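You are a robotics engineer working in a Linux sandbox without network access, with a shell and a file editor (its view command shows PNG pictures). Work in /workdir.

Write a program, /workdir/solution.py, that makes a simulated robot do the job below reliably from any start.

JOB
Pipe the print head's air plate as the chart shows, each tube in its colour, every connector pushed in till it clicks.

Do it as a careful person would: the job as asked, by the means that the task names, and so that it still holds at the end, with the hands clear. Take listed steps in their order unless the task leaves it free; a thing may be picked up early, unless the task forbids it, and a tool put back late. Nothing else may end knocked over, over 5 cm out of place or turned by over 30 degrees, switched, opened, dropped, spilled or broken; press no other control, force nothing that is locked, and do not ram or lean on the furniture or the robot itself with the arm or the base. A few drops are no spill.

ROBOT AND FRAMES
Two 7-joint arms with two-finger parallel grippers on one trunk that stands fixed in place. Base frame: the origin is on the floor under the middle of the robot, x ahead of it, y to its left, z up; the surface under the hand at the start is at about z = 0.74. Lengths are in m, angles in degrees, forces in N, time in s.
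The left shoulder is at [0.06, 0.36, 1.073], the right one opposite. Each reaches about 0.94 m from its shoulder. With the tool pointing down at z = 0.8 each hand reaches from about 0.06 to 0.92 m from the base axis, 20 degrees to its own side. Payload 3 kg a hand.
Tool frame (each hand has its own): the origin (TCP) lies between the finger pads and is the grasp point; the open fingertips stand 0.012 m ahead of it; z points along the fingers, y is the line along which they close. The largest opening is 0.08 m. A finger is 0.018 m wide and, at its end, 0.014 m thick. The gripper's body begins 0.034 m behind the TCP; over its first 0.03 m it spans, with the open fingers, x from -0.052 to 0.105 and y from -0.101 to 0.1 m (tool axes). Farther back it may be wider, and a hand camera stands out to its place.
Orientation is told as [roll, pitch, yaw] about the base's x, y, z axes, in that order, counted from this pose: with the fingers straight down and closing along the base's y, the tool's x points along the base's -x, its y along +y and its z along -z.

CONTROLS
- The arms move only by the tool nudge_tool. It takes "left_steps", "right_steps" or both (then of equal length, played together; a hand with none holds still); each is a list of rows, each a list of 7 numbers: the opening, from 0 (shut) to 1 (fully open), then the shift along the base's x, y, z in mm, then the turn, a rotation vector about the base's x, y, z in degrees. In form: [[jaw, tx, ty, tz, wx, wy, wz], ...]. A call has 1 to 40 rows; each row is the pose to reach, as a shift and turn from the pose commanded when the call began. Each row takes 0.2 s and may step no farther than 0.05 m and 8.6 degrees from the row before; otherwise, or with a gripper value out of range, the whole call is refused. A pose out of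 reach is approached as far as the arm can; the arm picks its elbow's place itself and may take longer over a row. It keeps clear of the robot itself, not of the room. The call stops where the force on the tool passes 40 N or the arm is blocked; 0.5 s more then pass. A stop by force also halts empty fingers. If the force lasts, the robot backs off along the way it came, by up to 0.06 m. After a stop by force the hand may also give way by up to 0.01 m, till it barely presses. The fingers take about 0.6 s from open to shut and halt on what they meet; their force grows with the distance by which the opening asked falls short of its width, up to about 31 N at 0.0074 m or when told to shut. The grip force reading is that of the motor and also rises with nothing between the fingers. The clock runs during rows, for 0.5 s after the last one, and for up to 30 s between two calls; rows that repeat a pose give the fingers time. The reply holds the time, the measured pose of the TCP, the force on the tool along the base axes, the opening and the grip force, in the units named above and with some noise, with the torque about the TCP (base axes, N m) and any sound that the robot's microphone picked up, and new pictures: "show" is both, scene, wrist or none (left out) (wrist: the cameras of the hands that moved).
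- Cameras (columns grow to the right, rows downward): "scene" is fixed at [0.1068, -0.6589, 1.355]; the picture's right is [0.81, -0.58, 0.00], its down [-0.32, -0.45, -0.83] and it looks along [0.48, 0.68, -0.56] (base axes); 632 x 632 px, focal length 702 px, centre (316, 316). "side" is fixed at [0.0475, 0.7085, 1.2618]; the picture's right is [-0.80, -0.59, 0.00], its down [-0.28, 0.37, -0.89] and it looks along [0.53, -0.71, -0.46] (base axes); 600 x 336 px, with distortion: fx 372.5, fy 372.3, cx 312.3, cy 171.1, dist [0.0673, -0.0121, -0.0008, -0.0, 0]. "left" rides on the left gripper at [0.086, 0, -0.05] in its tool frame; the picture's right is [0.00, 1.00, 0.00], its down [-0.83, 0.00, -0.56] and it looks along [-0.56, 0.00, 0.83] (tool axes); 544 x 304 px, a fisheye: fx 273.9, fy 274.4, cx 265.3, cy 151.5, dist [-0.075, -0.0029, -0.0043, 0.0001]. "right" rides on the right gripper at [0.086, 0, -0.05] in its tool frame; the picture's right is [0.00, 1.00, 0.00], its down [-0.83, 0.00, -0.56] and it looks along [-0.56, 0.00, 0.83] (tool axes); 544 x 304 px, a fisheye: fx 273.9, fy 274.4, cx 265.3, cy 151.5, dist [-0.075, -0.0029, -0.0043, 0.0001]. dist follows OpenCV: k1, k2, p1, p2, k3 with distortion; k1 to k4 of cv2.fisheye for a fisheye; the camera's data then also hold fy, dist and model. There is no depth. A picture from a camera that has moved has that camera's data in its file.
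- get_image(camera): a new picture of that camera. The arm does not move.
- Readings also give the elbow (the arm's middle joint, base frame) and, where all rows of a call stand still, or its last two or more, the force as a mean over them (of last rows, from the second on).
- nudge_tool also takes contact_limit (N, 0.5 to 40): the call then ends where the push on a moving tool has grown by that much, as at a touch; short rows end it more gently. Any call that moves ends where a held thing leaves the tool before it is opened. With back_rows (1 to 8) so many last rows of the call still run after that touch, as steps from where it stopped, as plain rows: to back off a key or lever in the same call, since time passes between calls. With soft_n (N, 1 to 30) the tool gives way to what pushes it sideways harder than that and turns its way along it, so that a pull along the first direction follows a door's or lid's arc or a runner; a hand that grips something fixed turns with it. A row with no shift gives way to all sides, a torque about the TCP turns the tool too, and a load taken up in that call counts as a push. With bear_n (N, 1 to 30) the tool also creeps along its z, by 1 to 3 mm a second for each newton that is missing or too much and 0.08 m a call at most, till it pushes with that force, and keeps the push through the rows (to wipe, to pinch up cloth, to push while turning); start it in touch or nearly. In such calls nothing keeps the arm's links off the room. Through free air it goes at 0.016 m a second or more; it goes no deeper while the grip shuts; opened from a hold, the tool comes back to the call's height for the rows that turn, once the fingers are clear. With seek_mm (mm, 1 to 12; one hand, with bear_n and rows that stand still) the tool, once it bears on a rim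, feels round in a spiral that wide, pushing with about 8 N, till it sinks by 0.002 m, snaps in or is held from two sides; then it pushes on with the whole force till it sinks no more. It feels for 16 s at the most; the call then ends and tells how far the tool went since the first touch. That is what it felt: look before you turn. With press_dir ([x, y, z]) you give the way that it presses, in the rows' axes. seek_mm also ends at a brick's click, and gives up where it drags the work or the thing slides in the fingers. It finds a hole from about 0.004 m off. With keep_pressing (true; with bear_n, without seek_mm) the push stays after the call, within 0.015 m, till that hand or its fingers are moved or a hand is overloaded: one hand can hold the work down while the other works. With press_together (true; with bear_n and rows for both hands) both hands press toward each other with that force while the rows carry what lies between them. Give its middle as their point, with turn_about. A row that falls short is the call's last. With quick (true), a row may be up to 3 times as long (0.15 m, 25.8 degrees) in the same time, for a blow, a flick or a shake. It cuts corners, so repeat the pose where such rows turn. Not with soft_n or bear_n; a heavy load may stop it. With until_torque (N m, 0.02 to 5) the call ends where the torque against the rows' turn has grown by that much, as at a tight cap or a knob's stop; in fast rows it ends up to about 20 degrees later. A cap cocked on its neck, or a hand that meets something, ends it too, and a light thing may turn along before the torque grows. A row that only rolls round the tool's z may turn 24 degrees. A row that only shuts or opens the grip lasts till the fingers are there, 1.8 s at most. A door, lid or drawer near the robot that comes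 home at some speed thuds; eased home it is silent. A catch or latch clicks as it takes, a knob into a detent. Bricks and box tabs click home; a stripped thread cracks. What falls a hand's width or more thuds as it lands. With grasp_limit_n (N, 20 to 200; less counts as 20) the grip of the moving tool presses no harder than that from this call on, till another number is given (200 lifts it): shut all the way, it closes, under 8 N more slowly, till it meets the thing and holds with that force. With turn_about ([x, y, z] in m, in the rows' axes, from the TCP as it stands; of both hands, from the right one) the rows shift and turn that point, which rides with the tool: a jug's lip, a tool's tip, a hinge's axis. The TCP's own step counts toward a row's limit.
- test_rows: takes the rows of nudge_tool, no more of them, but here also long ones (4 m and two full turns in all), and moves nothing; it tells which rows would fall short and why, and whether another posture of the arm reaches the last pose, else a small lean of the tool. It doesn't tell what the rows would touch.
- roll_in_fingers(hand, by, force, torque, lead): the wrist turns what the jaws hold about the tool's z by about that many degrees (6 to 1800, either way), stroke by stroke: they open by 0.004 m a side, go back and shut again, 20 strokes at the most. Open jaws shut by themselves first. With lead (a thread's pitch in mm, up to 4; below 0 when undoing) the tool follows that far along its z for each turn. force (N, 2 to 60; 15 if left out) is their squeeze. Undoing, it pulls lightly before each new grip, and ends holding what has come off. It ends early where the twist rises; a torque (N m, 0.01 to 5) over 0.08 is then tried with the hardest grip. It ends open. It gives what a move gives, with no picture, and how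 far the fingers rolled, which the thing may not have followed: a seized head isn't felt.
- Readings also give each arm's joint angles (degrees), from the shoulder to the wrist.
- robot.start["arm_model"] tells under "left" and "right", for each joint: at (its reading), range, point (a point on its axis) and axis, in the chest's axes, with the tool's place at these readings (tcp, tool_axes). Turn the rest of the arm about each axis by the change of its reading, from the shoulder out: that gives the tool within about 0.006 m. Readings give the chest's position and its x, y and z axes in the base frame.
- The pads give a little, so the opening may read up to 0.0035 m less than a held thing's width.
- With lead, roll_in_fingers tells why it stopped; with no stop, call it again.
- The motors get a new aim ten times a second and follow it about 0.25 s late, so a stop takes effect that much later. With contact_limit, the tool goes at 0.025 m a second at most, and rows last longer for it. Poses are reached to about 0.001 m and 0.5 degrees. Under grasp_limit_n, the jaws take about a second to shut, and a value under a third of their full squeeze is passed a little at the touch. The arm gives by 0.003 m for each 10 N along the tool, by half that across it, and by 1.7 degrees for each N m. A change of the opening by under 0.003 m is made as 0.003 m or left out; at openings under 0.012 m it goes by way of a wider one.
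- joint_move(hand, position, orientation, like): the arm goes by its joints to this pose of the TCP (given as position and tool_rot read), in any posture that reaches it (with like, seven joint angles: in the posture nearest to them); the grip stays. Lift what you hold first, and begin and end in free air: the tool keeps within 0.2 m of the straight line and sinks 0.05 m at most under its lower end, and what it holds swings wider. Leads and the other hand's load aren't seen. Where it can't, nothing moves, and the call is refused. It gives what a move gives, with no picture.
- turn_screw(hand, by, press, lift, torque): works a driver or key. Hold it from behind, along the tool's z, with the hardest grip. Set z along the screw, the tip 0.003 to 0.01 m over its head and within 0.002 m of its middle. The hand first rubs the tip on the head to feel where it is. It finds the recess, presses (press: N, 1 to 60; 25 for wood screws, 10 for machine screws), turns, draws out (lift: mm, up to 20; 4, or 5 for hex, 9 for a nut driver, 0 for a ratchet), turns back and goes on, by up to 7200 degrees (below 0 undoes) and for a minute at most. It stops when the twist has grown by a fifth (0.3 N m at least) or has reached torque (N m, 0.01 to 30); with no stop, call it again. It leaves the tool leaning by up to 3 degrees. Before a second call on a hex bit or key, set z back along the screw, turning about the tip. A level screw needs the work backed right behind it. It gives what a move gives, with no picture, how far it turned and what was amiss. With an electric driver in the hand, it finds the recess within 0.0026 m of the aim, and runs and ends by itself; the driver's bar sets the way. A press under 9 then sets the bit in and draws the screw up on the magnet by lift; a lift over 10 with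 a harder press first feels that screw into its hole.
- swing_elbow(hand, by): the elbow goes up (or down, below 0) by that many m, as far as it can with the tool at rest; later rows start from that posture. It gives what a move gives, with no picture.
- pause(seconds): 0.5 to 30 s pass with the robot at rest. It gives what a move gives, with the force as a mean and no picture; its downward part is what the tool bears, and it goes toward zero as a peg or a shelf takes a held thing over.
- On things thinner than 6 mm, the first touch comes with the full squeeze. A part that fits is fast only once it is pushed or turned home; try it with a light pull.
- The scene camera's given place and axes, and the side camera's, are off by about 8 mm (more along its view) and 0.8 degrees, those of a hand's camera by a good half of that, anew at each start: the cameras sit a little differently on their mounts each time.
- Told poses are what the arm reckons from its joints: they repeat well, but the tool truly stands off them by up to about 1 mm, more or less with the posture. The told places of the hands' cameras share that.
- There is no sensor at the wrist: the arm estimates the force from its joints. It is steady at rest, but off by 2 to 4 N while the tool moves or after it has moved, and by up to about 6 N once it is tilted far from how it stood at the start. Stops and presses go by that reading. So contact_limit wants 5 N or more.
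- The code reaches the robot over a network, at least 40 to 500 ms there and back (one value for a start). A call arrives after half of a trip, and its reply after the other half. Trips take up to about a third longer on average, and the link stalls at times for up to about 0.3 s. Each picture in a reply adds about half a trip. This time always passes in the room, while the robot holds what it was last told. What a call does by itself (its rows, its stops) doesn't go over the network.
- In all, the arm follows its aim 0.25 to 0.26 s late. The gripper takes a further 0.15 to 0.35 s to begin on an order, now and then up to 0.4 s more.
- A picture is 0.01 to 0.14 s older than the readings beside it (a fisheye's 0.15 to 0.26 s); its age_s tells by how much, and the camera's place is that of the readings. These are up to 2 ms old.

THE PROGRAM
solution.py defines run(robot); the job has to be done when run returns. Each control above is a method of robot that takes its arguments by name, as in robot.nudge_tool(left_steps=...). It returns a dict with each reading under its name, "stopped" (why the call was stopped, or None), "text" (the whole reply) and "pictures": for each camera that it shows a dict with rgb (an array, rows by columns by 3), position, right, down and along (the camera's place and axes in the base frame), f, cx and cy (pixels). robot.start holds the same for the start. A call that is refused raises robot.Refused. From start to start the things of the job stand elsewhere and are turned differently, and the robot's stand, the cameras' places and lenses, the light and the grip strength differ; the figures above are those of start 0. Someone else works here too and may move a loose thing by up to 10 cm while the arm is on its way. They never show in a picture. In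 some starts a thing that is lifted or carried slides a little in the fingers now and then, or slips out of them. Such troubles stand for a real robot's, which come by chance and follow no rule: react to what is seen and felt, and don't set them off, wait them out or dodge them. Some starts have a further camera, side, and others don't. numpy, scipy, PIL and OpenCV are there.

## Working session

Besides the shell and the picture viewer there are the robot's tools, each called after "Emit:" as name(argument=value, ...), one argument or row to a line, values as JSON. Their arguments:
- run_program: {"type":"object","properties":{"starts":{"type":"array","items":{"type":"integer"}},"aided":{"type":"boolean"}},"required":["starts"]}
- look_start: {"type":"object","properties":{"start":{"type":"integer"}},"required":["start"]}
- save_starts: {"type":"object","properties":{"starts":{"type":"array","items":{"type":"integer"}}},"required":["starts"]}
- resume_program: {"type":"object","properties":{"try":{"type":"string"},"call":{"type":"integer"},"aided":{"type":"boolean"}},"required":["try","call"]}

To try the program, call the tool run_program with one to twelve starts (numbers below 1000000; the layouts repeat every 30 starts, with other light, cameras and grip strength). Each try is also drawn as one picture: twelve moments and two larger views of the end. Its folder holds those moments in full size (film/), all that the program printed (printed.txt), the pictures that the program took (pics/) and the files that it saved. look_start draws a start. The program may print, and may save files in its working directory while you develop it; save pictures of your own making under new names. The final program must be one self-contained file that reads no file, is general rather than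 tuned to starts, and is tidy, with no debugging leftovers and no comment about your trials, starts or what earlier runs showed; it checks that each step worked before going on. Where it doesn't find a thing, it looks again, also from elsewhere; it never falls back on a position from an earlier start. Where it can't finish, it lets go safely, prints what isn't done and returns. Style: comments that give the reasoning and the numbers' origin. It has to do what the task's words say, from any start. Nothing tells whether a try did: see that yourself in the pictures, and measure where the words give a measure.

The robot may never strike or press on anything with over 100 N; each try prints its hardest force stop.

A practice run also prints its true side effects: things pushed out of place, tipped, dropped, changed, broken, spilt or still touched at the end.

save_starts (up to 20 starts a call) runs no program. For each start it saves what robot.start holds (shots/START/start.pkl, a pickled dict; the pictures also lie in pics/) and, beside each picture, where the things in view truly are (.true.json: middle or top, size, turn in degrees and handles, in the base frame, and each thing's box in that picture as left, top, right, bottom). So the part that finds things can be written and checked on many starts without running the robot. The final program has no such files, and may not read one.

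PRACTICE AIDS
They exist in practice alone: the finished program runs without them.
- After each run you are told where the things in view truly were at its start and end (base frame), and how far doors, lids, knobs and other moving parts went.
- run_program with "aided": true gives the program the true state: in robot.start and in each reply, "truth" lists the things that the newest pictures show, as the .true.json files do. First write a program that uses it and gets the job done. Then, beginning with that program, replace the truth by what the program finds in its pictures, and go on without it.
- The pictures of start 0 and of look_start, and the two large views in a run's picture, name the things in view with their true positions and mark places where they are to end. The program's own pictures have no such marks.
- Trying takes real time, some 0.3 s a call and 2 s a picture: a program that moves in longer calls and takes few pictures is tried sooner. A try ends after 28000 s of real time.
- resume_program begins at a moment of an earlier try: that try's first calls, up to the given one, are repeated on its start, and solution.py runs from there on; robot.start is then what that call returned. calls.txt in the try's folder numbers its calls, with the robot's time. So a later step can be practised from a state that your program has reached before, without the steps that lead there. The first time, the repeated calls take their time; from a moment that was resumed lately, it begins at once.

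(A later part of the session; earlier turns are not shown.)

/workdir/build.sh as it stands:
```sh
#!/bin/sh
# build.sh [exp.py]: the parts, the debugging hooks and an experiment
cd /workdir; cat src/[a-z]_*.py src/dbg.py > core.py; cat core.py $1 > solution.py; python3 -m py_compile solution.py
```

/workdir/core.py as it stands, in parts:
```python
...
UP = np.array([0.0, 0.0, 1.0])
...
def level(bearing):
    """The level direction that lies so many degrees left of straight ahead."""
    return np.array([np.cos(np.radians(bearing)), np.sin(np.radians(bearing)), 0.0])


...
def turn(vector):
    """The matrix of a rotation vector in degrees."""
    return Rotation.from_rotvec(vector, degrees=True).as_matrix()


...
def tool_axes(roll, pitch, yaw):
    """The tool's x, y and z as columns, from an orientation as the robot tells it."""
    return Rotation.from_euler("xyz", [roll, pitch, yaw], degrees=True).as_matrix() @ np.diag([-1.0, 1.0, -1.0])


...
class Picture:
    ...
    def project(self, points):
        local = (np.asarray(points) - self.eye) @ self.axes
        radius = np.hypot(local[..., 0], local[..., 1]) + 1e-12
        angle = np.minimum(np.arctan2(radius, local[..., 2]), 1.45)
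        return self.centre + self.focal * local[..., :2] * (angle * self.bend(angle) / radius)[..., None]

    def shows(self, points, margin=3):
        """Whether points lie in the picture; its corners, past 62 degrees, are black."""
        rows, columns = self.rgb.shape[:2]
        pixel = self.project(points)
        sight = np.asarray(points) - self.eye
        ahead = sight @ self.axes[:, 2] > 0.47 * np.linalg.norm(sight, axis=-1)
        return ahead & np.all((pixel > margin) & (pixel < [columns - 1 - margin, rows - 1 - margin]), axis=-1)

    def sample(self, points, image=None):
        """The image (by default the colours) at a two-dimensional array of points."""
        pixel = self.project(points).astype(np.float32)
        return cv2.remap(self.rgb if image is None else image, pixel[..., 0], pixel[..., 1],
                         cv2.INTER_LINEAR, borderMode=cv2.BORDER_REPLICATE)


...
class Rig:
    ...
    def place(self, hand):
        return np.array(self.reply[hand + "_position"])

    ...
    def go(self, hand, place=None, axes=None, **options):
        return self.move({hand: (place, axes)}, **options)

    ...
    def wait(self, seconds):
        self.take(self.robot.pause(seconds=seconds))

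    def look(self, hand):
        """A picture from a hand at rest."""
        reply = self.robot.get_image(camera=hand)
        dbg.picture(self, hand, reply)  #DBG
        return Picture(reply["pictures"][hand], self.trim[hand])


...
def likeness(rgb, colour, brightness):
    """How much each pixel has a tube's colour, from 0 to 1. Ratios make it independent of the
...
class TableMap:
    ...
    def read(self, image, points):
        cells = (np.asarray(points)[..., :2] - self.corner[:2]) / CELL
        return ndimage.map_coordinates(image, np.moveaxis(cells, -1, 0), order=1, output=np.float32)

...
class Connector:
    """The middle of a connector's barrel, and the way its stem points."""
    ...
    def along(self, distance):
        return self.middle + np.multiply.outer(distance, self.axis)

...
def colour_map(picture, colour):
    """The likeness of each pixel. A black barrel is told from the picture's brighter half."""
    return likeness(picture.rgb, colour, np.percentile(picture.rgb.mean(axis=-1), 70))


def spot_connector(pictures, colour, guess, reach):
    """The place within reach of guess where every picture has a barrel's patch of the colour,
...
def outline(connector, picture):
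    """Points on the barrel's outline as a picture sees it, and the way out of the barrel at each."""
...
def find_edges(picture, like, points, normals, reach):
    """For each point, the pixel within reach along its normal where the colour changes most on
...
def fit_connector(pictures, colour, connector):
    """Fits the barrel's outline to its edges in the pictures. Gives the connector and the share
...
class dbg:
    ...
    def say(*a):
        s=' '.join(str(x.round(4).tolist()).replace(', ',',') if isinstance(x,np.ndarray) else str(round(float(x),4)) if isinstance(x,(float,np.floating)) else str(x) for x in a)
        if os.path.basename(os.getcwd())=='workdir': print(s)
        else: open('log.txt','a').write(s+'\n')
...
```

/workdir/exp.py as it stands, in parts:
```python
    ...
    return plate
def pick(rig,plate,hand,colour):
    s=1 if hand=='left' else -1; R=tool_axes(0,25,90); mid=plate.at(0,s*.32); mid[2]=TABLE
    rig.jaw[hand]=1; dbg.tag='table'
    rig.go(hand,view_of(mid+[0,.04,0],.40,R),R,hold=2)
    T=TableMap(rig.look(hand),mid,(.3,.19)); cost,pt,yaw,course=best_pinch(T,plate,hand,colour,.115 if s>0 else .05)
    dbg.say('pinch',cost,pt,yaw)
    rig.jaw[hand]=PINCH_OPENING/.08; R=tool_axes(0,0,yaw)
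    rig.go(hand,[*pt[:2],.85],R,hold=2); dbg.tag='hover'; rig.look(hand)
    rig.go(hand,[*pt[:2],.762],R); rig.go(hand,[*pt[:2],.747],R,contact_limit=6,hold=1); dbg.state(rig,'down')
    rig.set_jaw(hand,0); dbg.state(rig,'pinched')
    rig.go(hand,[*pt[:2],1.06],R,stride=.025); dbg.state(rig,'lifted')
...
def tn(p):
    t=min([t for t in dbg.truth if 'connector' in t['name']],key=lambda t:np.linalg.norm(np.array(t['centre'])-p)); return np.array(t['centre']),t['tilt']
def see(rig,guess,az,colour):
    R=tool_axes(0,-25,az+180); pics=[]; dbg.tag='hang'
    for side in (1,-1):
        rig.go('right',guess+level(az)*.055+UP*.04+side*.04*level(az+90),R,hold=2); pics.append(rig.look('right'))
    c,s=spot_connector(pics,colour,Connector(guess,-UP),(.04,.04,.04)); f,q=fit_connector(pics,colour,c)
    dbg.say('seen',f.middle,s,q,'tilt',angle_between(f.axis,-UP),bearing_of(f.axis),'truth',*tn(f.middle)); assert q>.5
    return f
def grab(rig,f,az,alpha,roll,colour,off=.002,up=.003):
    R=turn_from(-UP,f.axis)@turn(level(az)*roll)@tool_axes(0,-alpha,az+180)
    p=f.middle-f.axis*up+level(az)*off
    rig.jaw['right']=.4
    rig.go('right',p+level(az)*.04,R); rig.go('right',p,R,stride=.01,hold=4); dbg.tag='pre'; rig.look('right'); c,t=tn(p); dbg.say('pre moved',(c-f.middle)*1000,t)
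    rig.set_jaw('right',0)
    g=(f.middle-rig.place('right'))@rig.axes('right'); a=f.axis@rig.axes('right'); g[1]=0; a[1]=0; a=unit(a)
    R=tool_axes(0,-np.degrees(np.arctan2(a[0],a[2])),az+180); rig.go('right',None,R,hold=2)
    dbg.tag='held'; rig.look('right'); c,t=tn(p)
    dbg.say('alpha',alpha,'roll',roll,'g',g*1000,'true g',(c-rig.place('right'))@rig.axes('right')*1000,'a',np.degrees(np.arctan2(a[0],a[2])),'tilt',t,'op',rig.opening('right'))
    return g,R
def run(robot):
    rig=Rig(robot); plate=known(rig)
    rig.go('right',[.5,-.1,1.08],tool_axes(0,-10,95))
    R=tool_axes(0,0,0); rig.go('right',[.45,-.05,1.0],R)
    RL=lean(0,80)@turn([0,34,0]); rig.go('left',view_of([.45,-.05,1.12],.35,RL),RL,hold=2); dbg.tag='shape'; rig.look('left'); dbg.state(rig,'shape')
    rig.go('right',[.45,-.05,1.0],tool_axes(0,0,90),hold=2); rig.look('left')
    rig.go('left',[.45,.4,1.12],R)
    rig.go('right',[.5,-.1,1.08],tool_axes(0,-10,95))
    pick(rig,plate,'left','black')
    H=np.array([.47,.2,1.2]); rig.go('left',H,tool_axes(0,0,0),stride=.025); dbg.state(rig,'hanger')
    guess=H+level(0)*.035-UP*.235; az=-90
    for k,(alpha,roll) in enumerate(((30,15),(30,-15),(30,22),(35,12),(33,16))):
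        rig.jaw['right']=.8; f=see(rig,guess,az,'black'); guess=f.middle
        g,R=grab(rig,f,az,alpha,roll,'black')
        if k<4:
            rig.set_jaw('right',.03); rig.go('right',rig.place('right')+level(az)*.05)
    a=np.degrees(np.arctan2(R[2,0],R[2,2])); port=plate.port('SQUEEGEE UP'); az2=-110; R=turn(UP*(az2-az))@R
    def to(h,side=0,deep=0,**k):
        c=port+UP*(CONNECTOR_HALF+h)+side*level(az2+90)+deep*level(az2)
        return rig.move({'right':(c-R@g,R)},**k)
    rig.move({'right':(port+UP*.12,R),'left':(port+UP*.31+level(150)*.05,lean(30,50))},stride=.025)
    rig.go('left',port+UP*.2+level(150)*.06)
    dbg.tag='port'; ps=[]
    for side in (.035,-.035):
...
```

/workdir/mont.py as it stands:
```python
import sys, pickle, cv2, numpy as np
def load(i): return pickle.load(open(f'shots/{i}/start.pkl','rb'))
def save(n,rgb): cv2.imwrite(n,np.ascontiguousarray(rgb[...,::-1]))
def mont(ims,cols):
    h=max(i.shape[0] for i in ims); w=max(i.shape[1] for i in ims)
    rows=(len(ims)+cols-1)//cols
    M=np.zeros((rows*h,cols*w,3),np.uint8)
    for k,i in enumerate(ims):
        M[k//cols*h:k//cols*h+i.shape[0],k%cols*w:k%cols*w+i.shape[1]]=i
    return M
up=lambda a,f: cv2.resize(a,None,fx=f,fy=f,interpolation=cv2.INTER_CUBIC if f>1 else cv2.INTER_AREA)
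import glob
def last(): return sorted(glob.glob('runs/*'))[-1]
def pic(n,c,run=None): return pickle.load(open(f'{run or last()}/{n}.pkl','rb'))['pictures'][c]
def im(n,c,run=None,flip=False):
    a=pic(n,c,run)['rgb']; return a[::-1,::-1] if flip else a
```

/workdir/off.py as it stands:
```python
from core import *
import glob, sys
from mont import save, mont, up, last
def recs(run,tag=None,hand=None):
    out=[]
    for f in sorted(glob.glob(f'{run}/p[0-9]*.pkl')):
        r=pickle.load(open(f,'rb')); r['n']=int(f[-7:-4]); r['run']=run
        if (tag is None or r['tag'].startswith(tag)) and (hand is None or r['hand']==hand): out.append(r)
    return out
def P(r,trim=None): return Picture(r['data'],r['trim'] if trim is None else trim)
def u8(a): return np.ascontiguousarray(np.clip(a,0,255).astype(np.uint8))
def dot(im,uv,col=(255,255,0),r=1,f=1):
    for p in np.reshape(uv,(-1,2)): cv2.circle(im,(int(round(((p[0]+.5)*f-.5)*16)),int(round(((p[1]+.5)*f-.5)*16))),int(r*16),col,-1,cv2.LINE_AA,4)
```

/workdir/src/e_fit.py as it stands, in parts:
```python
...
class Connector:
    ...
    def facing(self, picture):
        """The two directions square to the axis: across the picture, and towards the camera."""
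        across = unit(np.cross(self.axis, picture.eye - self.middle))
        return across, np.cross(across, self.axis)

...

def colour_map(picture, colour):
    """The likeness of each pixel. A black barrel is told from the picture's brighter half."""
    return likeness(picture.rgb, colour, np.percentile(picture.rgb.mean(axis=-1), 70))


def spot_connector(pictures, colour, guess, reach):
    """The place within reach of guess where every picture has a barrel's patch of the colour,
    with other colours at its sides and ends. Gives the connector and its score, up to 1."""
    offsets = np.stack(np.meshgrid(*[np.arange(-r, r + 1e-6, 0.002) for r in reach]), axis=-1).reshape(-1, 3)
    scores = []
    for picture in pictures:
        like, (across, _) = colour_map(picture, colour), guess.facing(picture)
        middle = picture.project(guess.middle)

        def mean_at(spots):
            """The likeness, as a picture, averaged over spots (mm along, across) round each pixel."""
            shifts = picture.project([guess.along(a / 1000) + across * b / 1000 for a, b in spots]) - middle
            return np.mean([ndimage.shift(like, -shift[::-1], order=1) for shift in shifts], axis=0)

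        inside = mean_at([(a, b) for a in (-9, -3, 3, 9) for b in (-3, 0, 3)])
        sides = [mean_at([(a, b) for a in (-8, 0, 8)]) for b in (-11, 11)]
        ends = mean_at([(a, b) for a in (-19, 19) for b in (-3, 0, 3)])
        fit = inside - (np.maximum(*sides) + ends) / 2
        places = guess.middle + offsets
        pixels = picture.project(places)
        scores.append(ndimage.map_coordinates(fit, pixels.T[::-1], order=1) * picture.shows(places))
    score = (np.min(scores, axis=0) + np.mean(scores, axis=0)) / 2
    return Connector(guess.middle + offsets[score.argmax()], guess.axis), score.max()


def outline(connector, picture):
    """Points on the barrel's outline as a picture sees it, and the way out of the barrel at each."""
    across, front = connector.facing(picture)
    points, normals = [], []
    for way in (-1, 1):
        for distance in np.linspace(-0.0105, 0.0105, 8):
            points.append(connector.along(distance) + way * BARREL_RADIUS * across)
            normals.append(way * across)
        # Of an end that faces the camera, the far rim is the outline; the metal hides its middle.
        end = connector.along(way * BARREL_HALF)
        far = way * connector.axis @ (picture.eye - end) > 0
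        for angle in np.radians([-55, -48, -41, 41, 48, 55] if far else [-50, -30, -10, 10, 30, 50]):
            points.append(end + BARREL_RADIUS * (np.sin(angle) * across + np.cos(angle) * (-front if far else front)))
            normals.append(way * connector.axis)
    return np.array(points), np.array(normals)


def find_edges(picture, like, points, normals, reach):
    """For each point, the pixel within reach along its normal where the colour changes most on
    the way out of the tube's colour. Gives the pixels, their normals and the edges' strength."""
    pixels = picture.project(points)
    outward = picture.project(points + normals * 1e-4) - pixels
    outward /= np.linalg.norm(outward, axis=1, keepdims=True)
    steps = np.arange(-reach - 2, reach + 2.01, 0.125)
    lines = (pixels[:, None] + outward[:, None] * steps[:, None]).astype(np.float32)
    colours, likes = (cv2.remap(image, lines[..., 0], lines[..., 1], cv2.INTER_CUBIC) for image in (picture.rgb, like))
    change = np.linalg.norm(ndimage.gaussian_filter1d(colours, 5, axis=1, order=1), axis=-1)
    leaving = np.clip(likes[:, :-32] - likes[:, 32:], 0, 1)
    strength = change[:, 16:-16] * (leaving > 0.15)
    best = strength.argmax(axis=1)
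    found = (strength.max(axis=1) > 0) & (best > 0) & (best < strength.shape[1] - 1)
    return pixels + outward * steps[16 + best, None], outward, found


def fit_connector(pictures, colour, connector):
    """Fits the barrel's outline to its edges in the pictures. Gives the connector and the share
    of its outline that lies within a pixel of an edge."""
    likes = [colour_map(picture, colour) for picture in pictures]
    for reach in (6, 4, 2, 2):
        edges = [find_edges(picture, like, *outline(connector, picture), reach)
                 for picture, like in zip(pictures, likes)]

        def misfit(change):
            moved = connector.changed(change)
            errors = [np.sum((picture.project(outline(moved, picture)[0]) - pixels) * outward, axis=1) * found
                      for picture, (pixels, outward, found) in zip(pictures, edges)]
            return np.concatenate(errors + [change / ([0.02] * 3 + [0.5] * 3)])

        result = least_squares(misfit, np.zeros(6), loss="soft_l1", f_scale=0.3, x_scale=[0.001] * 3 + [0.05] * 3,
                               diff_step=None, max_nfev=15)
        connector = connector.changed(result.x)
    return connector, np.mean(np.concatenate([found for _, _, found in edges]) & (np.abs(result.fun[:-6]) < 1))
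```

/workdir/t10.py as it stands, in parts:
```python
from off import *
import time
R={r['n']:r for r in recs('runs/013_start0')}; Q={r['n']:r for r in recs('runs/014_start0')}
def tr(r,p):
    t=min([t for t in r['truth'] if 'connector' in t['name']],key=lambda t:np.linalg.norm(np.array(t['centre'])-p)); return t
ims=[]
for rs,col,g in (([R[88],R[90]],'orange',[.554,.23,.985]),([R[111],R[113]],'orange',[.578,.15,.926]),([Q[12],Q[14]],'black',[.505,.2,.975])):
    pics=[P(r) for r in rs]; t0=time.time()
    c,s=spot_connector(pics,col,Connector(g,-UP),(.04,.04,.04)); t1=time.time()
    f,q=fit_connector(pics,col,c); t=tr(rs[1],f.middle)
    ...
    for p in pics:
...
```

Emit:
run_program(
  starts=[0],
  aided=true,
)

```text
start 0: the program crashed; ended at 57 s after 33 calls; force stops 0; side effects: air tube black is still touched; picture: runs/015_start0/film.png
truly, at the start (base frame, m): black air tube middle [0.392, 0.361, 0.743]; black tube connector middle [0.394, 0.256, 0.746], turned 31.0 degrees; black tube connector middle [0.433, 0.265, 0.746], turned -178.0 degrees; green air tube middle [0.722, 0.356, 0.744]; green tube connector middle [0.756, 0.254, 0.746], turned -155.0 degrees; green tube connector middle [0.781, 0.276, 0.746], turned -157.0 degrees; orange air tube middle [0.682, 0.364, 0.744]; orange tube connector middle [0.658, 0.264, 0.746], turned 174.0 degrees; orange tube connector middle [0.683, 0.261, 0.747], turned -153.0 degrees; green air tube middle [0.362, -0.285, 0.742]; green tube connector middle [0.387, -0.183, 0.746], turned -24.0 degrees; green tube connector middle [0.423, -0.2, 0.746], turned -24.0 degrees; orange air tube middle [0.516, -0.326, 0.743]; orange tube connector middle [0.526, -0.222, 0.746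], turned 87.0 degrees; orange tube connector middle [0.564, -0.234, 0.746], turned 2.0 degrees; green air tube middle [0.477, 0.37, 0.743]
truly, at the end (base frame, m): black air tube middle [0.498, 0.196, 1.12]; black tube connector middle [0.525, 0.187, 0.969], turned 89.0 degrees; black tube connector middle [0.419, 0.2, 1.101], turned 87.0 degrees; green air tube middle [0.722, 0.356, 0.744]; green tube connector middle [0.756, 0.254, 0.746], turned -155.0 degrees; green tube connector middle [0.781, 0.276, 0.746], turned -157.0 degrees; orange air tube middle [0.682, 0.364, 0.744]; orange tube connector middle [0.658, 0.264, 0.746], turned 174.0 degrees; orange tube connector middle [0.683, 0.261, 0.747], turned -153.0 degrees; green air tube middle [0.362, -0.285, 0.742]; green tube connector middle [0.387, -0.183, 0.746], turned -24.0 degrees; green tube connector middle [0.423, -0.2, 0.746], turned -24.0 degrees; orange air tube middle [0.516, -0.326, 0.743]; orange tube connector middle [0.526, -0.222, 0.746], turned 87.0 degrees; orange tube connector middle [0.564, -0.234, 0.746], turned 2.0 degrees; green air tube middle [0.477, 0.37, 0.743]
Traceback (most recent call last):
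  File "solution.py", line 644, in run
    rig.jaw['right']=.8; f=see(rig,guess,az,'black'); guess=f.middle
                           ~~~^^^^^^^^^^^^^^^^^^^^^^
  File "solution.py", line 619, in see
    dbg.say('seen',f.middle,s,q,'tilt',angle_between(f.axis,-UP),bearing_of(f.axis),'truth',*tn(f.middle)); assert q>.5
                                                                                                                   ^^^^
AssertionError
```

```bash
cd /workdir && cut -c1-250 runs/015_start0/log.txt; python3 -c "
from off import *
rs=recs('runs/015_start0')
for r in rs: print(r['n'],r['tag'],r['hand'])
save('v/a.png',mont([u8(r['data']['rgb']*1.3) for r in rs if r['tag'] in('shape','hang')],2))
"
```

```text
shape call 4 t 9.6 real 6 l [0.493,0.207,1.165] [-82,6,-33] op 0.08 q [-1,7,-5,114,60,118,-36] r [0.45,-0.05,1.0] [0,0,0] op 0.08 q [15,-4,24,134,2,50,37]
pinch 0.0 [0.4146,0.3747,0.744] 103.9492
   call 14 28.0 STOP stopped in row 2 (left hand): the force on the tool changed by as much as was asked; the commanded pose now li [] FL [1.5, 1.0, 2.4] FR [-2.1, -0.1, -0.5]
down call 14 t 28.0 real 20 l [0.415,0.374,0.752] [0,0,104] op 0.0164 q [-4,20,0,160,-10,0,109] r [0.5,-0.1,1.08] [0,-10,95] op 0.08 q [15,-9,12,128,14,57,-75]
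pinched call 15 t 29.9 real 23 l [0.415,0.374,0.753] [0,0,104] op 0.0027 q [-4,20,0,160,-10,0,109] r [0.5,-0.1,1.08] [0,-10,95] op 0.08 q [15,-9,12,128,14,57,-75]
lifted call 16 t 33.2 real 28 l [0.414,0.375,1.06] [0,0,104] op 0.0027 q [-8,-34,6,153,3,61,99] r [0.5,-0.1,1.08] [0,-10,95] op 0.08 q [15,-9,12,128,14,57,-75]
hanger call 17 t 36.7 real 34 l [0.471,0.2,1.2] [0,0,1] op 0.0027 q [18,-22,3,122,1,79,21] r [0.5,-0.1,1.08] [0,-10,95] op 0.08 q [15,-9,12,128,14,57,-75]
seen [0.5043,0.1981,0.9645] 0.7273 0.5714 tilt 2.4594 -128.5548 truth [0.504,0.2,0.971] 3
pre moved [3.6629,4.8963,6.4638] 2
alpha 30 roll 15 g [-0.1762,0.0,2.6596] true g [-9.2307,0.7119,-0.7918] a 30.0013 tilt 1 op 0.012
seen [0.5269,0.157,0.9737] 0.7333 0.4643 tilt 17.5583 68.0988 truth [0.53,0.184,0.97] 15
4 shape left
6 shape left
10 table left
12 hover left
19 hang right
21 hang right
24 pre right
27 held right
31 hang right
33 hang right
```

View /workdir/v/a.png

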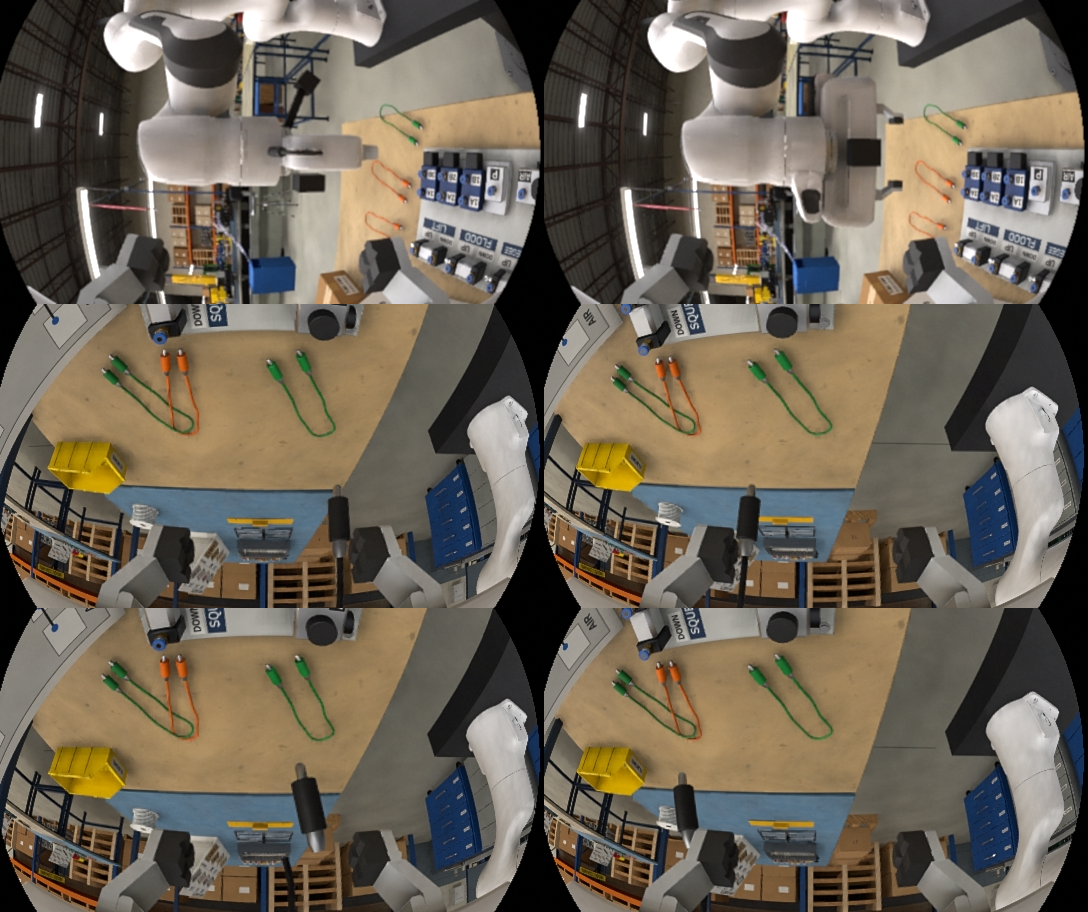

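```bash
cd /workdir && cat > t11.py <<'EOF'
from off import *
R={r['n']:r for r in recs('runs/015_start0')}
ims=[]
for n,plane in ((4,'xz'),(6,'yz')):
    r=R[n]; p=P(r); tcp=np.array(r['reply']['right_position']); A=tool_axes(*r['reply']['right_tool_rot'])
    a,z=np.meshgrid(np.arange(-130,130,.5),np.arange(-300,30,.5))
    loc=np.stack([a,0*a,z],-1) if plane=='xz' else np.stack([0*a+(-45 if (p.eye-tcp)@A[:,0]<0 else 45),a,z],-1)
    im=u8(p.sample(tcp+loc/1000@A.T)*1.3)
    for k in range(0,520,40): im[:,k+20 if k<500 else 0,:]//=2
    for k in range(0,660,40): im[k]//=2
    im[:,260]=(255,0,0); im[600]=(255,0,0); ims.append(im); print((p.eye-tcp)@A)
save('v/a.png',mont(ims,2))
ims=[]
pics=[P(R[19]),P(R[21])]
c,s=spot_connector(pics,'black',Connector([.505,.2,.965],-UP),(.04,.04,.04)); f,q=fit_connector(pics,'black',c); dbg.say(c.middle,s,f.middle,q)
for p in pics:
    im=up(u8(p.rgb*1.6),4); pts,nr=outline(f,p); dot(im,p.project(pts),f=4,r=1.5); e,_,ok=find_edges(p,colour_map(p,'black'),pts,nr,2); dot(im,e[ok],(0,255,255),f=4,r=1.2)
    u,v=(p.project(f.middle)*4).astype(int); ims.append(im[v-200:v+200,u-90:u+90]); ims.append(up(u8(np.dstack([colour_map(p,'black')]*3)*255),4)[v-200:v+200,u-90:u+90])
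for n in (24,27): ims.append(up(u8(R[n]['data']['rgb'][171:304,230:300]*1.6),3))
save('v/b.png',mont(ims,6))
EOF
python3 t11.py
```

```text
[ 0.00078042  0.34611745 -0.18242153]
[-0.34561367  0.00186464 -0.18242577]
[0.505,0.19,0.969] 0.7273 [0.5043,0.1981,0.9645] 0.5714
```

View /workdir/v/a.png

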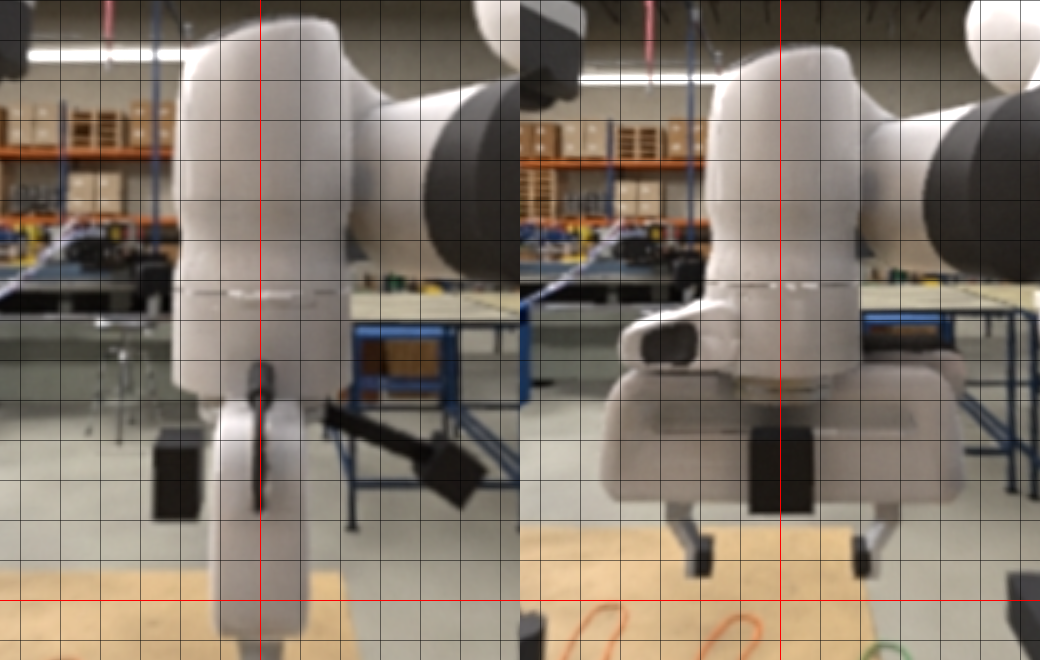

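View /workdir/v/b.png

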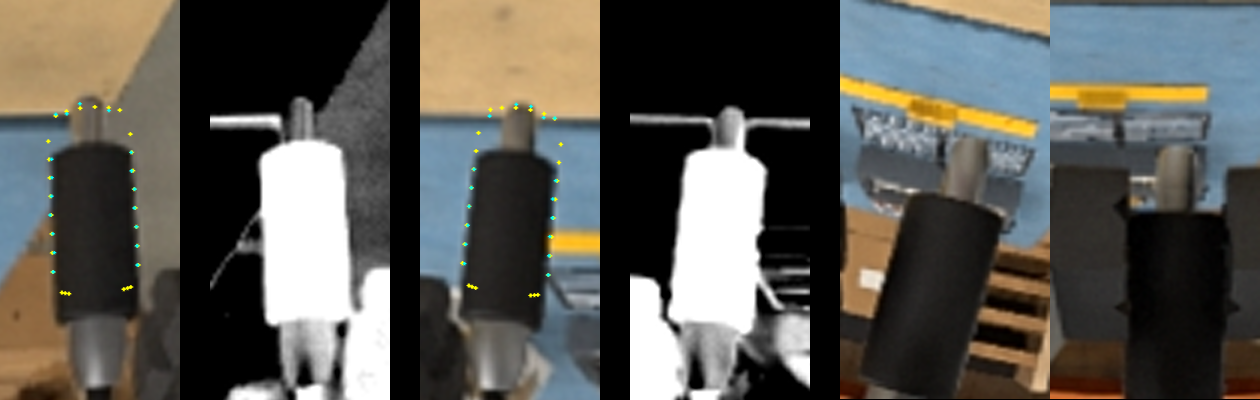

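```bash
cd /workdir && python3 - <<'EOF'
s=open('src/e_fit.py').read()
a=s.index('def colour_map'); b=s.index('def outline')
s=s[:a]+'''def colour_map(picture, colour):
    """The likeness of each pixel. A black barrel has a quarter of the table's brightness, and the
    metal at its ends over a half."""
    brightness = np.percentile(picture.rgb.mean(axis=-1), 70)
    if colour == "black":
        return np.clip(np.log(brightness / (picture.rgb.max(axis=-1) + 1)) / np.log(5), 0, 1).astype(np.float32)
    return likeness(picture.rgb, colour, brightness)


def spot_connector(pictures, colour, guess, reach):
    """The place within reach of guess where every picture has a barrel's patch of the colour,
    with other colours at its sides and ends. Gives the connector and its score, up to 1."""
    likes = [colour_map(picture, colour) for picture in pictures]
    for reach, step in ((reach, 0.003), (0.005, 0.001)):
        span = np.arange(-reach, reach + step / 2, step)
        places = guess.middle + np.stack(np.meshgrid(span, span, span), axis=-1).reshape(len(span) ** 2, -1, 3)
        scores = []
        for picture, like in zip(pictures, likes):
            across = guess.facing(picture)[0]

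            def mean_at(alongs, acrosses):
                return np.mean([picture.sample(places + (a * guess.axis + b * across) / 1000, like)
                                for a in alongs for b in acrosses], axis=0)

            sides = np.maximum(mean_at((-7, 0, 7), (-10,)), mean_at((-7, 0, 7), (10,)))
            fit = mean_at((-10, -4, 4, 10), (-3, 3)) - (sides + mean_at((-16, 16), (-4, 0, 4))) / 2
            scores.append(fit * picture.shows(places))
        score = (np.min(scores, axis=0) + np.mean(scores, axis=0)) / 2
        guess = Connector(places.reshape(-1, 3)[score.argmax()], guess.axis)
    return guess, score.max()


'''+s[b:]
s=s.replace("strength = change[:, 16:-16] * (leaving > 0.15)","strength = change[:, 16:-16] * np.minimum(leaving, 0.3) * (leaving > 0.1)")
s=s.replace("""x_scale=[0.001] * 3 + [0.05] * 3,
                               diff_step=None, max_nfev=15)""","x_scale=[0.001] * 3 + [0.05] * 3)")
open('src/e_fit.py','w').write(s)
s=open('t10.py').read()
s=s.replace("(.04,.04,.04)",".04").replace("'black',[.505,.2,.975]))","'black',[.505,.2,.975]),(recs('runs/015_start0','hang')[:2],'black',[.505,.2,.965]))").replace("mont(ims,6)","mont(ims,8)")
open('t10.py','w').write(s)
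s=open('e2.py').read()
s=s.replace("(.04,.04,.04)",".04")
s=s.replace("def grab(rig,f,az,alpha,roll,colour,off=.002,up=.003):","def grab(rig,f,az,alpha,roll,lat,off,up=.005):")
s=s.replace("p=f.middle-f.axis*up+level(az)*off","p=f.middle-f.axis*up+level(az)*off/1e3+level(az+90)*lat/1e3")
s=s.replace("rig.jaw['right']=.4\n","rig.jaw['right']=.45+abs(lat)/40\n")
s=s.replace("dbg.say('pre moved',(c-f.middle)*1000,t)","dbg.say('pre moved',(c-f.middle)*1000,t); dbg.tag='top'; rig.look('left')")
s=s.replace("    dbg.tag='held'; rig.look('right'); c,t=tn(p)","    dbg.tag='top'; rig.look('left'); dbg.tag='held'; rig.look('right'); c,t=tn(p)")
a=s.index("    R=tool_axes(0,0,0); rig.go('right',[.45"); b=s.index("    pick(rig,plate")
s=s[:a]+s[b:]
s=s.replace("for k,(alpha,roll) in enumerate(((30,15),(30,-15),(30,22),(35,12),(33,16))):","for k,(alpha,roll,lat,off) in enumerate(((38,23,0,4),(35,15,7,5),(40,0,22,4),(42,15,7,5),(38,15,7,4))):")
s=s.replace("g,R=grab(rig,f,az,alpha,roll,'black')","g,R=grab(rig,f,az,alpha,roll,lat,off)")
s=s.replace("rig.go('right',rig.place('right')+level(az)*.05)","rig.go('right',rig.place('right')+level(az)*.06,stride=.01,hold=2); dbg.tag='back'; rig.look('right'); dbg.say('after release',(tn(guess)[0]-guess)*1000,tn(guess)[1]); rig.wait(2)")
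s=s.replace("guess+level(az)*.055+UP*.04+side*.04*level(az+90)","guess+level(az)*.065+UP*.06+side*.04*level(az+90)")
open('e2.py','w').write(s)
EOF
cat exp_base.py e2.py > exp.py; ./build.sh exp.py; python3 t10.py; python3 -c "
from off import *
az=-90
R=turn(level(az)*15)@tool_axes(0,-38,az+180)
print('tube above, in tool',UP@R,' lateral +7 puts the tube at',-level(az+90)*7@R)"
```

```text
orange [0.544,0.226,0.975] 1.0 fit [0.5456,0.2289,0.975] 0.8393 tilt 3.1664 -155.4861 truth [0.545, 0.23, 0.975] 3 -119.0 0.0904 0.1428
orange [0.58,0.137,0.926] 0.9923 fit [0.5801,0.1399,0.9248] 0.9107 tilt 14.1087 -145.1105 truth [0.579, 0.14, 0.925] 14 -83.0 0.0665 0.1161
black [0.502,0.198,0.991] 0.7754 fit [0.5034,0.1985,0.9923] 0.9464 tilt 1.6376 -150.4206 truth [0.503, 0.199, 0.993] 3 89.0 0.0755 0.2003
black [0.505,0.201,0.968] 0.7423 fit [0.5045,0.1983,0.9703] 0.8393 tilt 6.8567 -98.2996 truth [0.504, 0.2, 0.971] 3 90.0 0.0976 0.2078
tube above, in tool [-0.59468332 -0.25881905 -0.76115994]  lateral +7 puts the tube at [-1.11541441  6.76148078 -1.42766534]
```

```bash
cd /workdir && sed -i 's|+level(az+90)\*lat/1e3|-level(az+90)*lat/1e3|' e2.py && cat exp_base.py e2.py > exp.py; ./build.sh exp.py
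```

```text
(no output)
```

Emit:
run_program(
  starts=[0],
  aided=true,
)

```text
start 0: the program ran to its end; ended at 205 s after 166 calls; force stops 0; side effects: air pluga is still touched; air plugb is still touched; air tube black is still touched; picture: runs/016_start0/film.png
truly, at the start (base frame, m): black air tube middle [0.392, 0.361, 0.743]; black tube connector middle [0.394, 0.256, 0.746], turned 31.0 degrees; black tube connector middle [0.433, 0.265, 0.746], turned -178.0 degrees; green air tube middle [0.722, 0.356, 0.744]; green tube connector middle [0.756, 0.254, 0.746], turned -155.0 degrees; green tube connector middle [0.781, 0.276, 0.746], turned -157.0 degrees; orange air tube middle [0.682, 0.364, 0.744]; orange tube connector middle [0.658, 0.264, 0.746], turned 174.0 degrees; orange tube connector middle [0.683, 0.261, 0.747], turned -153.0 degrees; green air tube middle [0.362, -0.285, 0.742]; green tube connector middle [0.387, -0.183, 0.746], turned -24.0 degrees; green tube connector middle [0.423, -0.2, 0.746], turned -24.0 degrees; orange air tube middle [0.516, -0.326, 0.743]; orange tube connector middle [0.526, -0.222, 0.746], turned 87.0 degrees; orange tube connector middle [0.564, -0.234, 0.746], turned 2.0 degrees; green air tube middle [0.477, 0.37, 0.743]
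truly, at the end (base frame, m): black air tube middle [0.641, 0.153, 0.943]; black tube connector middle [0.658, 0.13, 0.814], turned 78.0 degrees; black tube connector middle [0.576, 0.137, 0.893], turned 106.0 degrees; green air tube middle [0.722, 0.356, 0.744]; green tube connector middle [0.756, 0.254, 0.746], turned -155.0 degrees; green tube connector middle [0.781, 0.276, 0.746], turned -157.0 degrees; orange air tube middle [0.682, 0.364, 0.744]; orange tube connector middle [0.658, 0.264, 0.746], turned 174.0 degrees; orange tube connector middle [0.683, 0.261, 0.747], turned -153.0 degrees; green air tube middle [0.362, -0.285, 0.742]; green tube connector middle [0.387, -0.183, 0.746], turned -24.0 degrees; green tube connector middle [0.423, -0.2, 0.746], turned -24.0 degrees; orange air tube middle [0.516, -0.326, 0.743]; orange tube connector middle [0.526, -0.222, 0.746], turned 87.0 degrees; orange tube connector middle [0.564, -0.234, 0.746], turned 2.0 degrees; green air tube middle [0.477, 0.37, 0.743]
```

```bash
cd /workdir && tail -n +7 $(ls -d runs/* | tail -1)/log.txt | cut -c1-230
```

```text
seen [0.5035,0.1987,0.9708] 0.7637 0.8571 tilt 11.882 -98.9082 truth [0.503,0.199,0.972] 3
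pre moved [-0.5471,0.292,1.2291] 3
alpha 38 roll 23 g [-1.4034,0.0,5.8485] true g [-2.456,0.2,5.8162] a 37.8257 tilt 13 op 0.0123
after release [1.4529,-19.708,-1.7709] 8
seen [0.5026,0.1983,0.9673] 0.7406 0.8393 tilt 6.0744 95.7005 truth [0.502,0.199,0.968] 3
pre moved [-0.6089,0.6664,0.6903] 3
alpha 35 roll 15 g [0.1916,0.0,8.7636] true g [-1.4671,-0.0483,9.0036] a 35.0409 tilt 6 op 0.0121
after release [-0.6089,0.6664,-0.3097] 3
seen [0.501,0.1995,0.9653] 0.7563 0.9464 tilt 8.4362 98.0313 truth [0.501,0.199,0.967] 3
pre moved [0.0154,-0.5368,1.7214] 3
alpha 40 roll 0 g [-0.4786,0.0,6.5116] true g [-2.8227,0.3987,3.945] a 40.0689 tilt 10 op 0.0119
after release [-1.9846,0.4632,1.7214] 3
seen [0.5015,0.1983,0.9658] 0.7585 0.7857 tilt 9.1552 88.8303 truth [0.501,0.199,0.967] 3
pre moved [-0.4525,0.7019,1.222] 3
alpha 42 roll 15 g [1.772,0.0,8.828] true g [0.4958,0.183,9.7186] a 42.3141 tilt 10 op 0.012
after release [-2.4525,1.7019,0.222] 3
seen [0.5003,0.1982,0.9647] 0.7585 0.8214 tilt 10.7597 97.0655 truth [0.5,0.199,0.966] 3
pre moved [-0.3326,0.7839,1.3062] 3
alpha 38 roll 15 g [1.0296,0.0,7.4387] true g [-0.892,0.2152,7.5841] a 38.1492 tilt 11 op 0.0121
collars None None
over call 92 t 125.7 real 269 l [0.606,0.155,0.996] [-50,0,30] op 0.0029 q [34,5,-16,132,87,32,-27] r [0.623,0.133,0.865] [0,-38,70] op 0.0121 q [18,45,27,101,27,7,-63]
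   call 96 OFF right 0.0046 0.2 [17,53,27,94,25,7,-66]
peck 0 0 hover [0.3252,1.9777,27.3036] 12 tip [0.2402,0.1334,-1.3788] truth [0.3252,1.9777,22.3036] 12 [-4.0, -0.8, 5.7]
   call 98 OFF right 0.0052 0 [17,52,27,94,25,8,-66]
   call 101 OFF right 0.0048 0.2 [17,53,26,93,27,8,-68]
peck 1 0 hover [1.3252,1.9777,27.3036] 11 tip [1.34,0.1335,-1.2788] truth [1.3252,1.9777,22.3036] 12 [-2.4, -0.2, 6.3]
   call 103 OFF right 0.005 0 [18,52,26,94,27,8,-67]
   call 106 140.9 STOP stopped in row 6 (right hand): the force on the tool changed by as much as was asked; the commanded pose now l [] FL [2.9, 2.5, 0.4] FR [-2.0, -1.1, 0.4]
peck 2 0 hover [2.3252,0.9777,27.3036] 12 tip [2.0911,-0.3488,-1.3788] truth [2.3252,0.9777,22.3036] 12 [-2.0, -1.1, 0.4]
   call 111 146.1 STOP stopped in row 6 (right hand): the force on the tool changed by as much as was asked; the commanded pose now l [] FL [3.1, 1.9, 0.6] FR [-2.9, -1.0, 0.1]
peck 3 0 hover [3.3252,0.9777,26.3036] 12 tip [2.9667,-1.1884,-1.1853] truth [3.3252,0.9777,22.3036] 12 [-2.9, -1.0, 0.1]
peck -1 0 hover [-0.6748,1.9777,27.3036] 12 tip [-0.4855,1.2787,-2.2589] truth [0.3252,2.9777,21.3036] 11 [-1.8, 1.0, 5.2]
   call 118 OFF right 0.0045 0 [17,52,27,94,26,8,-67]
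   call 121 OFF right 0.0043 0.5 [17,53,27,94,26,7,-68]
peck -2 0 hover [-0.6748,1.9777,27.3036] 12 tip [-1.1673,1.6722,-1.8588] truth [-0.6748,2.9777,22.3036] 11 [-2.1, -0.5, 5.5]
   call 126 161.6 STOP stopped in row 6 (right hand): the force on the tool changed by as much as was asked; the commanded pose now l [] FL [3.8, 1.5, 0.5] FR [-1.8, 0.6, -0.3]
peck -3 0 hover [-2.6748,1.9777,26.3036] 12 tip [-2.1235,1.4806,-1.5452] truth [-1.6748,2.9777,22.3036] 11 [-1.8, 0.6, -0.3]
   call 131 166.7 STOP stopped in row 6 (right hand): the force on the tool changed by as much as was asked; the commanded pose now l [] FL [1.8, 2.2, -0.3] FR [-1.2, -1.7, 0.6]
peck 0 1 hover [-0.6748,0.9777,27.3036] 12 tip [0.495,-1.3382,-1.3722] truth [0.3252,-0.0223,22.3036] 12 [-1.2, -1.7, 0.6]
   call 136 171.8 STOP stopped in row 6 (right hand): the force on the tool changed by as much as was asked; the commanded pose now l [] FL [1.8, 2.3, -0.4] FR [-1.4, -1.7, 1.2]
peck 0 2 hover [0.3252,-0.0223,27.3036] 12 tip [-0.166,-1.7644,-1.3788] truth [0.3252,-0.0223,22.3036] 12 [-1.4, -1.7, 1.2]
   call 141 OFF right 0.0049 0.3 [16,53,27,94,25,7,-67]
peck 0 3 hover [0.3252,-2.0223,26.3036] 12 tip [-0.344,-2.7603,-1.1721] truth [-0.6748,-1.0223,22.3036] 12 [-2.9, -2.4, 6.0]
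   call 143 OFF right 0.0049 0 [16,52,27,94,25,7,-66]
   call 146 182.1 STOP stopped in row 6 (right hand): the force on the tool changed by as much as was asked; the commanded pose now l [] FL [2.2, 3.1, -0.6] FR [-1.7, 0.1, 0.4]
peck 0 -1 hover [0.3252,2.9777,27.3036] 12 tip [0.534,1.8356,-2.6788] truth [0.3252,2.9777,21.3036] 12 [-1.7, 0.1, 0.4]
peck 0 -2 hover [1.3252,2.9777,27.3036] 12 tip [0.85,2.0418,-2.8722] truth [1.3252,3.9777,21.3036] 12 [-3.3, -0.6, 4.9]
peck 0 -3 hover [1.3252,4.9777,27.3036] 12 tip [1.25,2.7418,-3.1722] truth [1.3252,4.9777,21.3036] 12 [-2.3, -1.4, 3.2]
   call 161 197.7 STOP stopped in row 6 (right hand): the force on the tool changed by as much as was asked; the commanded pose now l [] FL [1.9, 2.5, -0.3] FR [-2.7, 0.7, -0.4]
peck 0 0 hover [0.3252,0.9777,27.3036] 12 tip [0.2849,1.2534,-1.8788] truth [0.3252,2.9777,22.3036] 12 [-2.7, 0.7, -0.4]
   call 165 OFF right 0.0121 0.8 [16,54,28,93,24,6,-66]
push  [-0.0007,-0.0007,0.0232]
[0.3252,4.9777,18.3036]
```

```bash
cd /workdir && cat > t12.py <<'EOF'
from off import *
rs=recs('runs/016_start0','hang'); ims=[]
for k in (0,4,8):
    pics=[P(r) for r in rs[k:k+2]]
    c,s=spot_connector(pics,'black',Connector([.503,.2,.968],-UP),.03); f,q=fit_connector(pics,'black',c); dbg.say(f.middle,f.axis,q)
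    for p in pics:
        im=up(u8(p.rgb*1.8),6); pts,nr=outline(f,p); dot(im,p.project(pts),f=6,r=1.5); e,_,ok=find_edges(p,colour_map(p,'black'),pts,nr,2); dot(im,e[ok],(0,255,255),f=6,r=1.2)
        dot(im,p.project(f.along(np.array([.023,-.023]))),(255,0,255),f=6,r=2)
        u,v=(p.project(f.middle)*6).astype(int); ims.append(im[v-220:v+220,u-100:u+100])
for r in recs('runs/016_start0','held'): ims.append(up(u8(r['data']['rgb'][190:300,245:295]*1.8),4))
save('v/a.png',mont(ims,6))
EOF
python3 t12.py
```

```text
[0.5035,0.1987,0.9708] [-0.0319,-0.2034,-0.9786] 0.8571
[0.501,0.1995,0.9653] [-0.0197,0.1407,-0.9899] 0.9464
[0.5004,0.1983,0.9647] [-0.0195,0.1784,-0.9838] 0.8571
```

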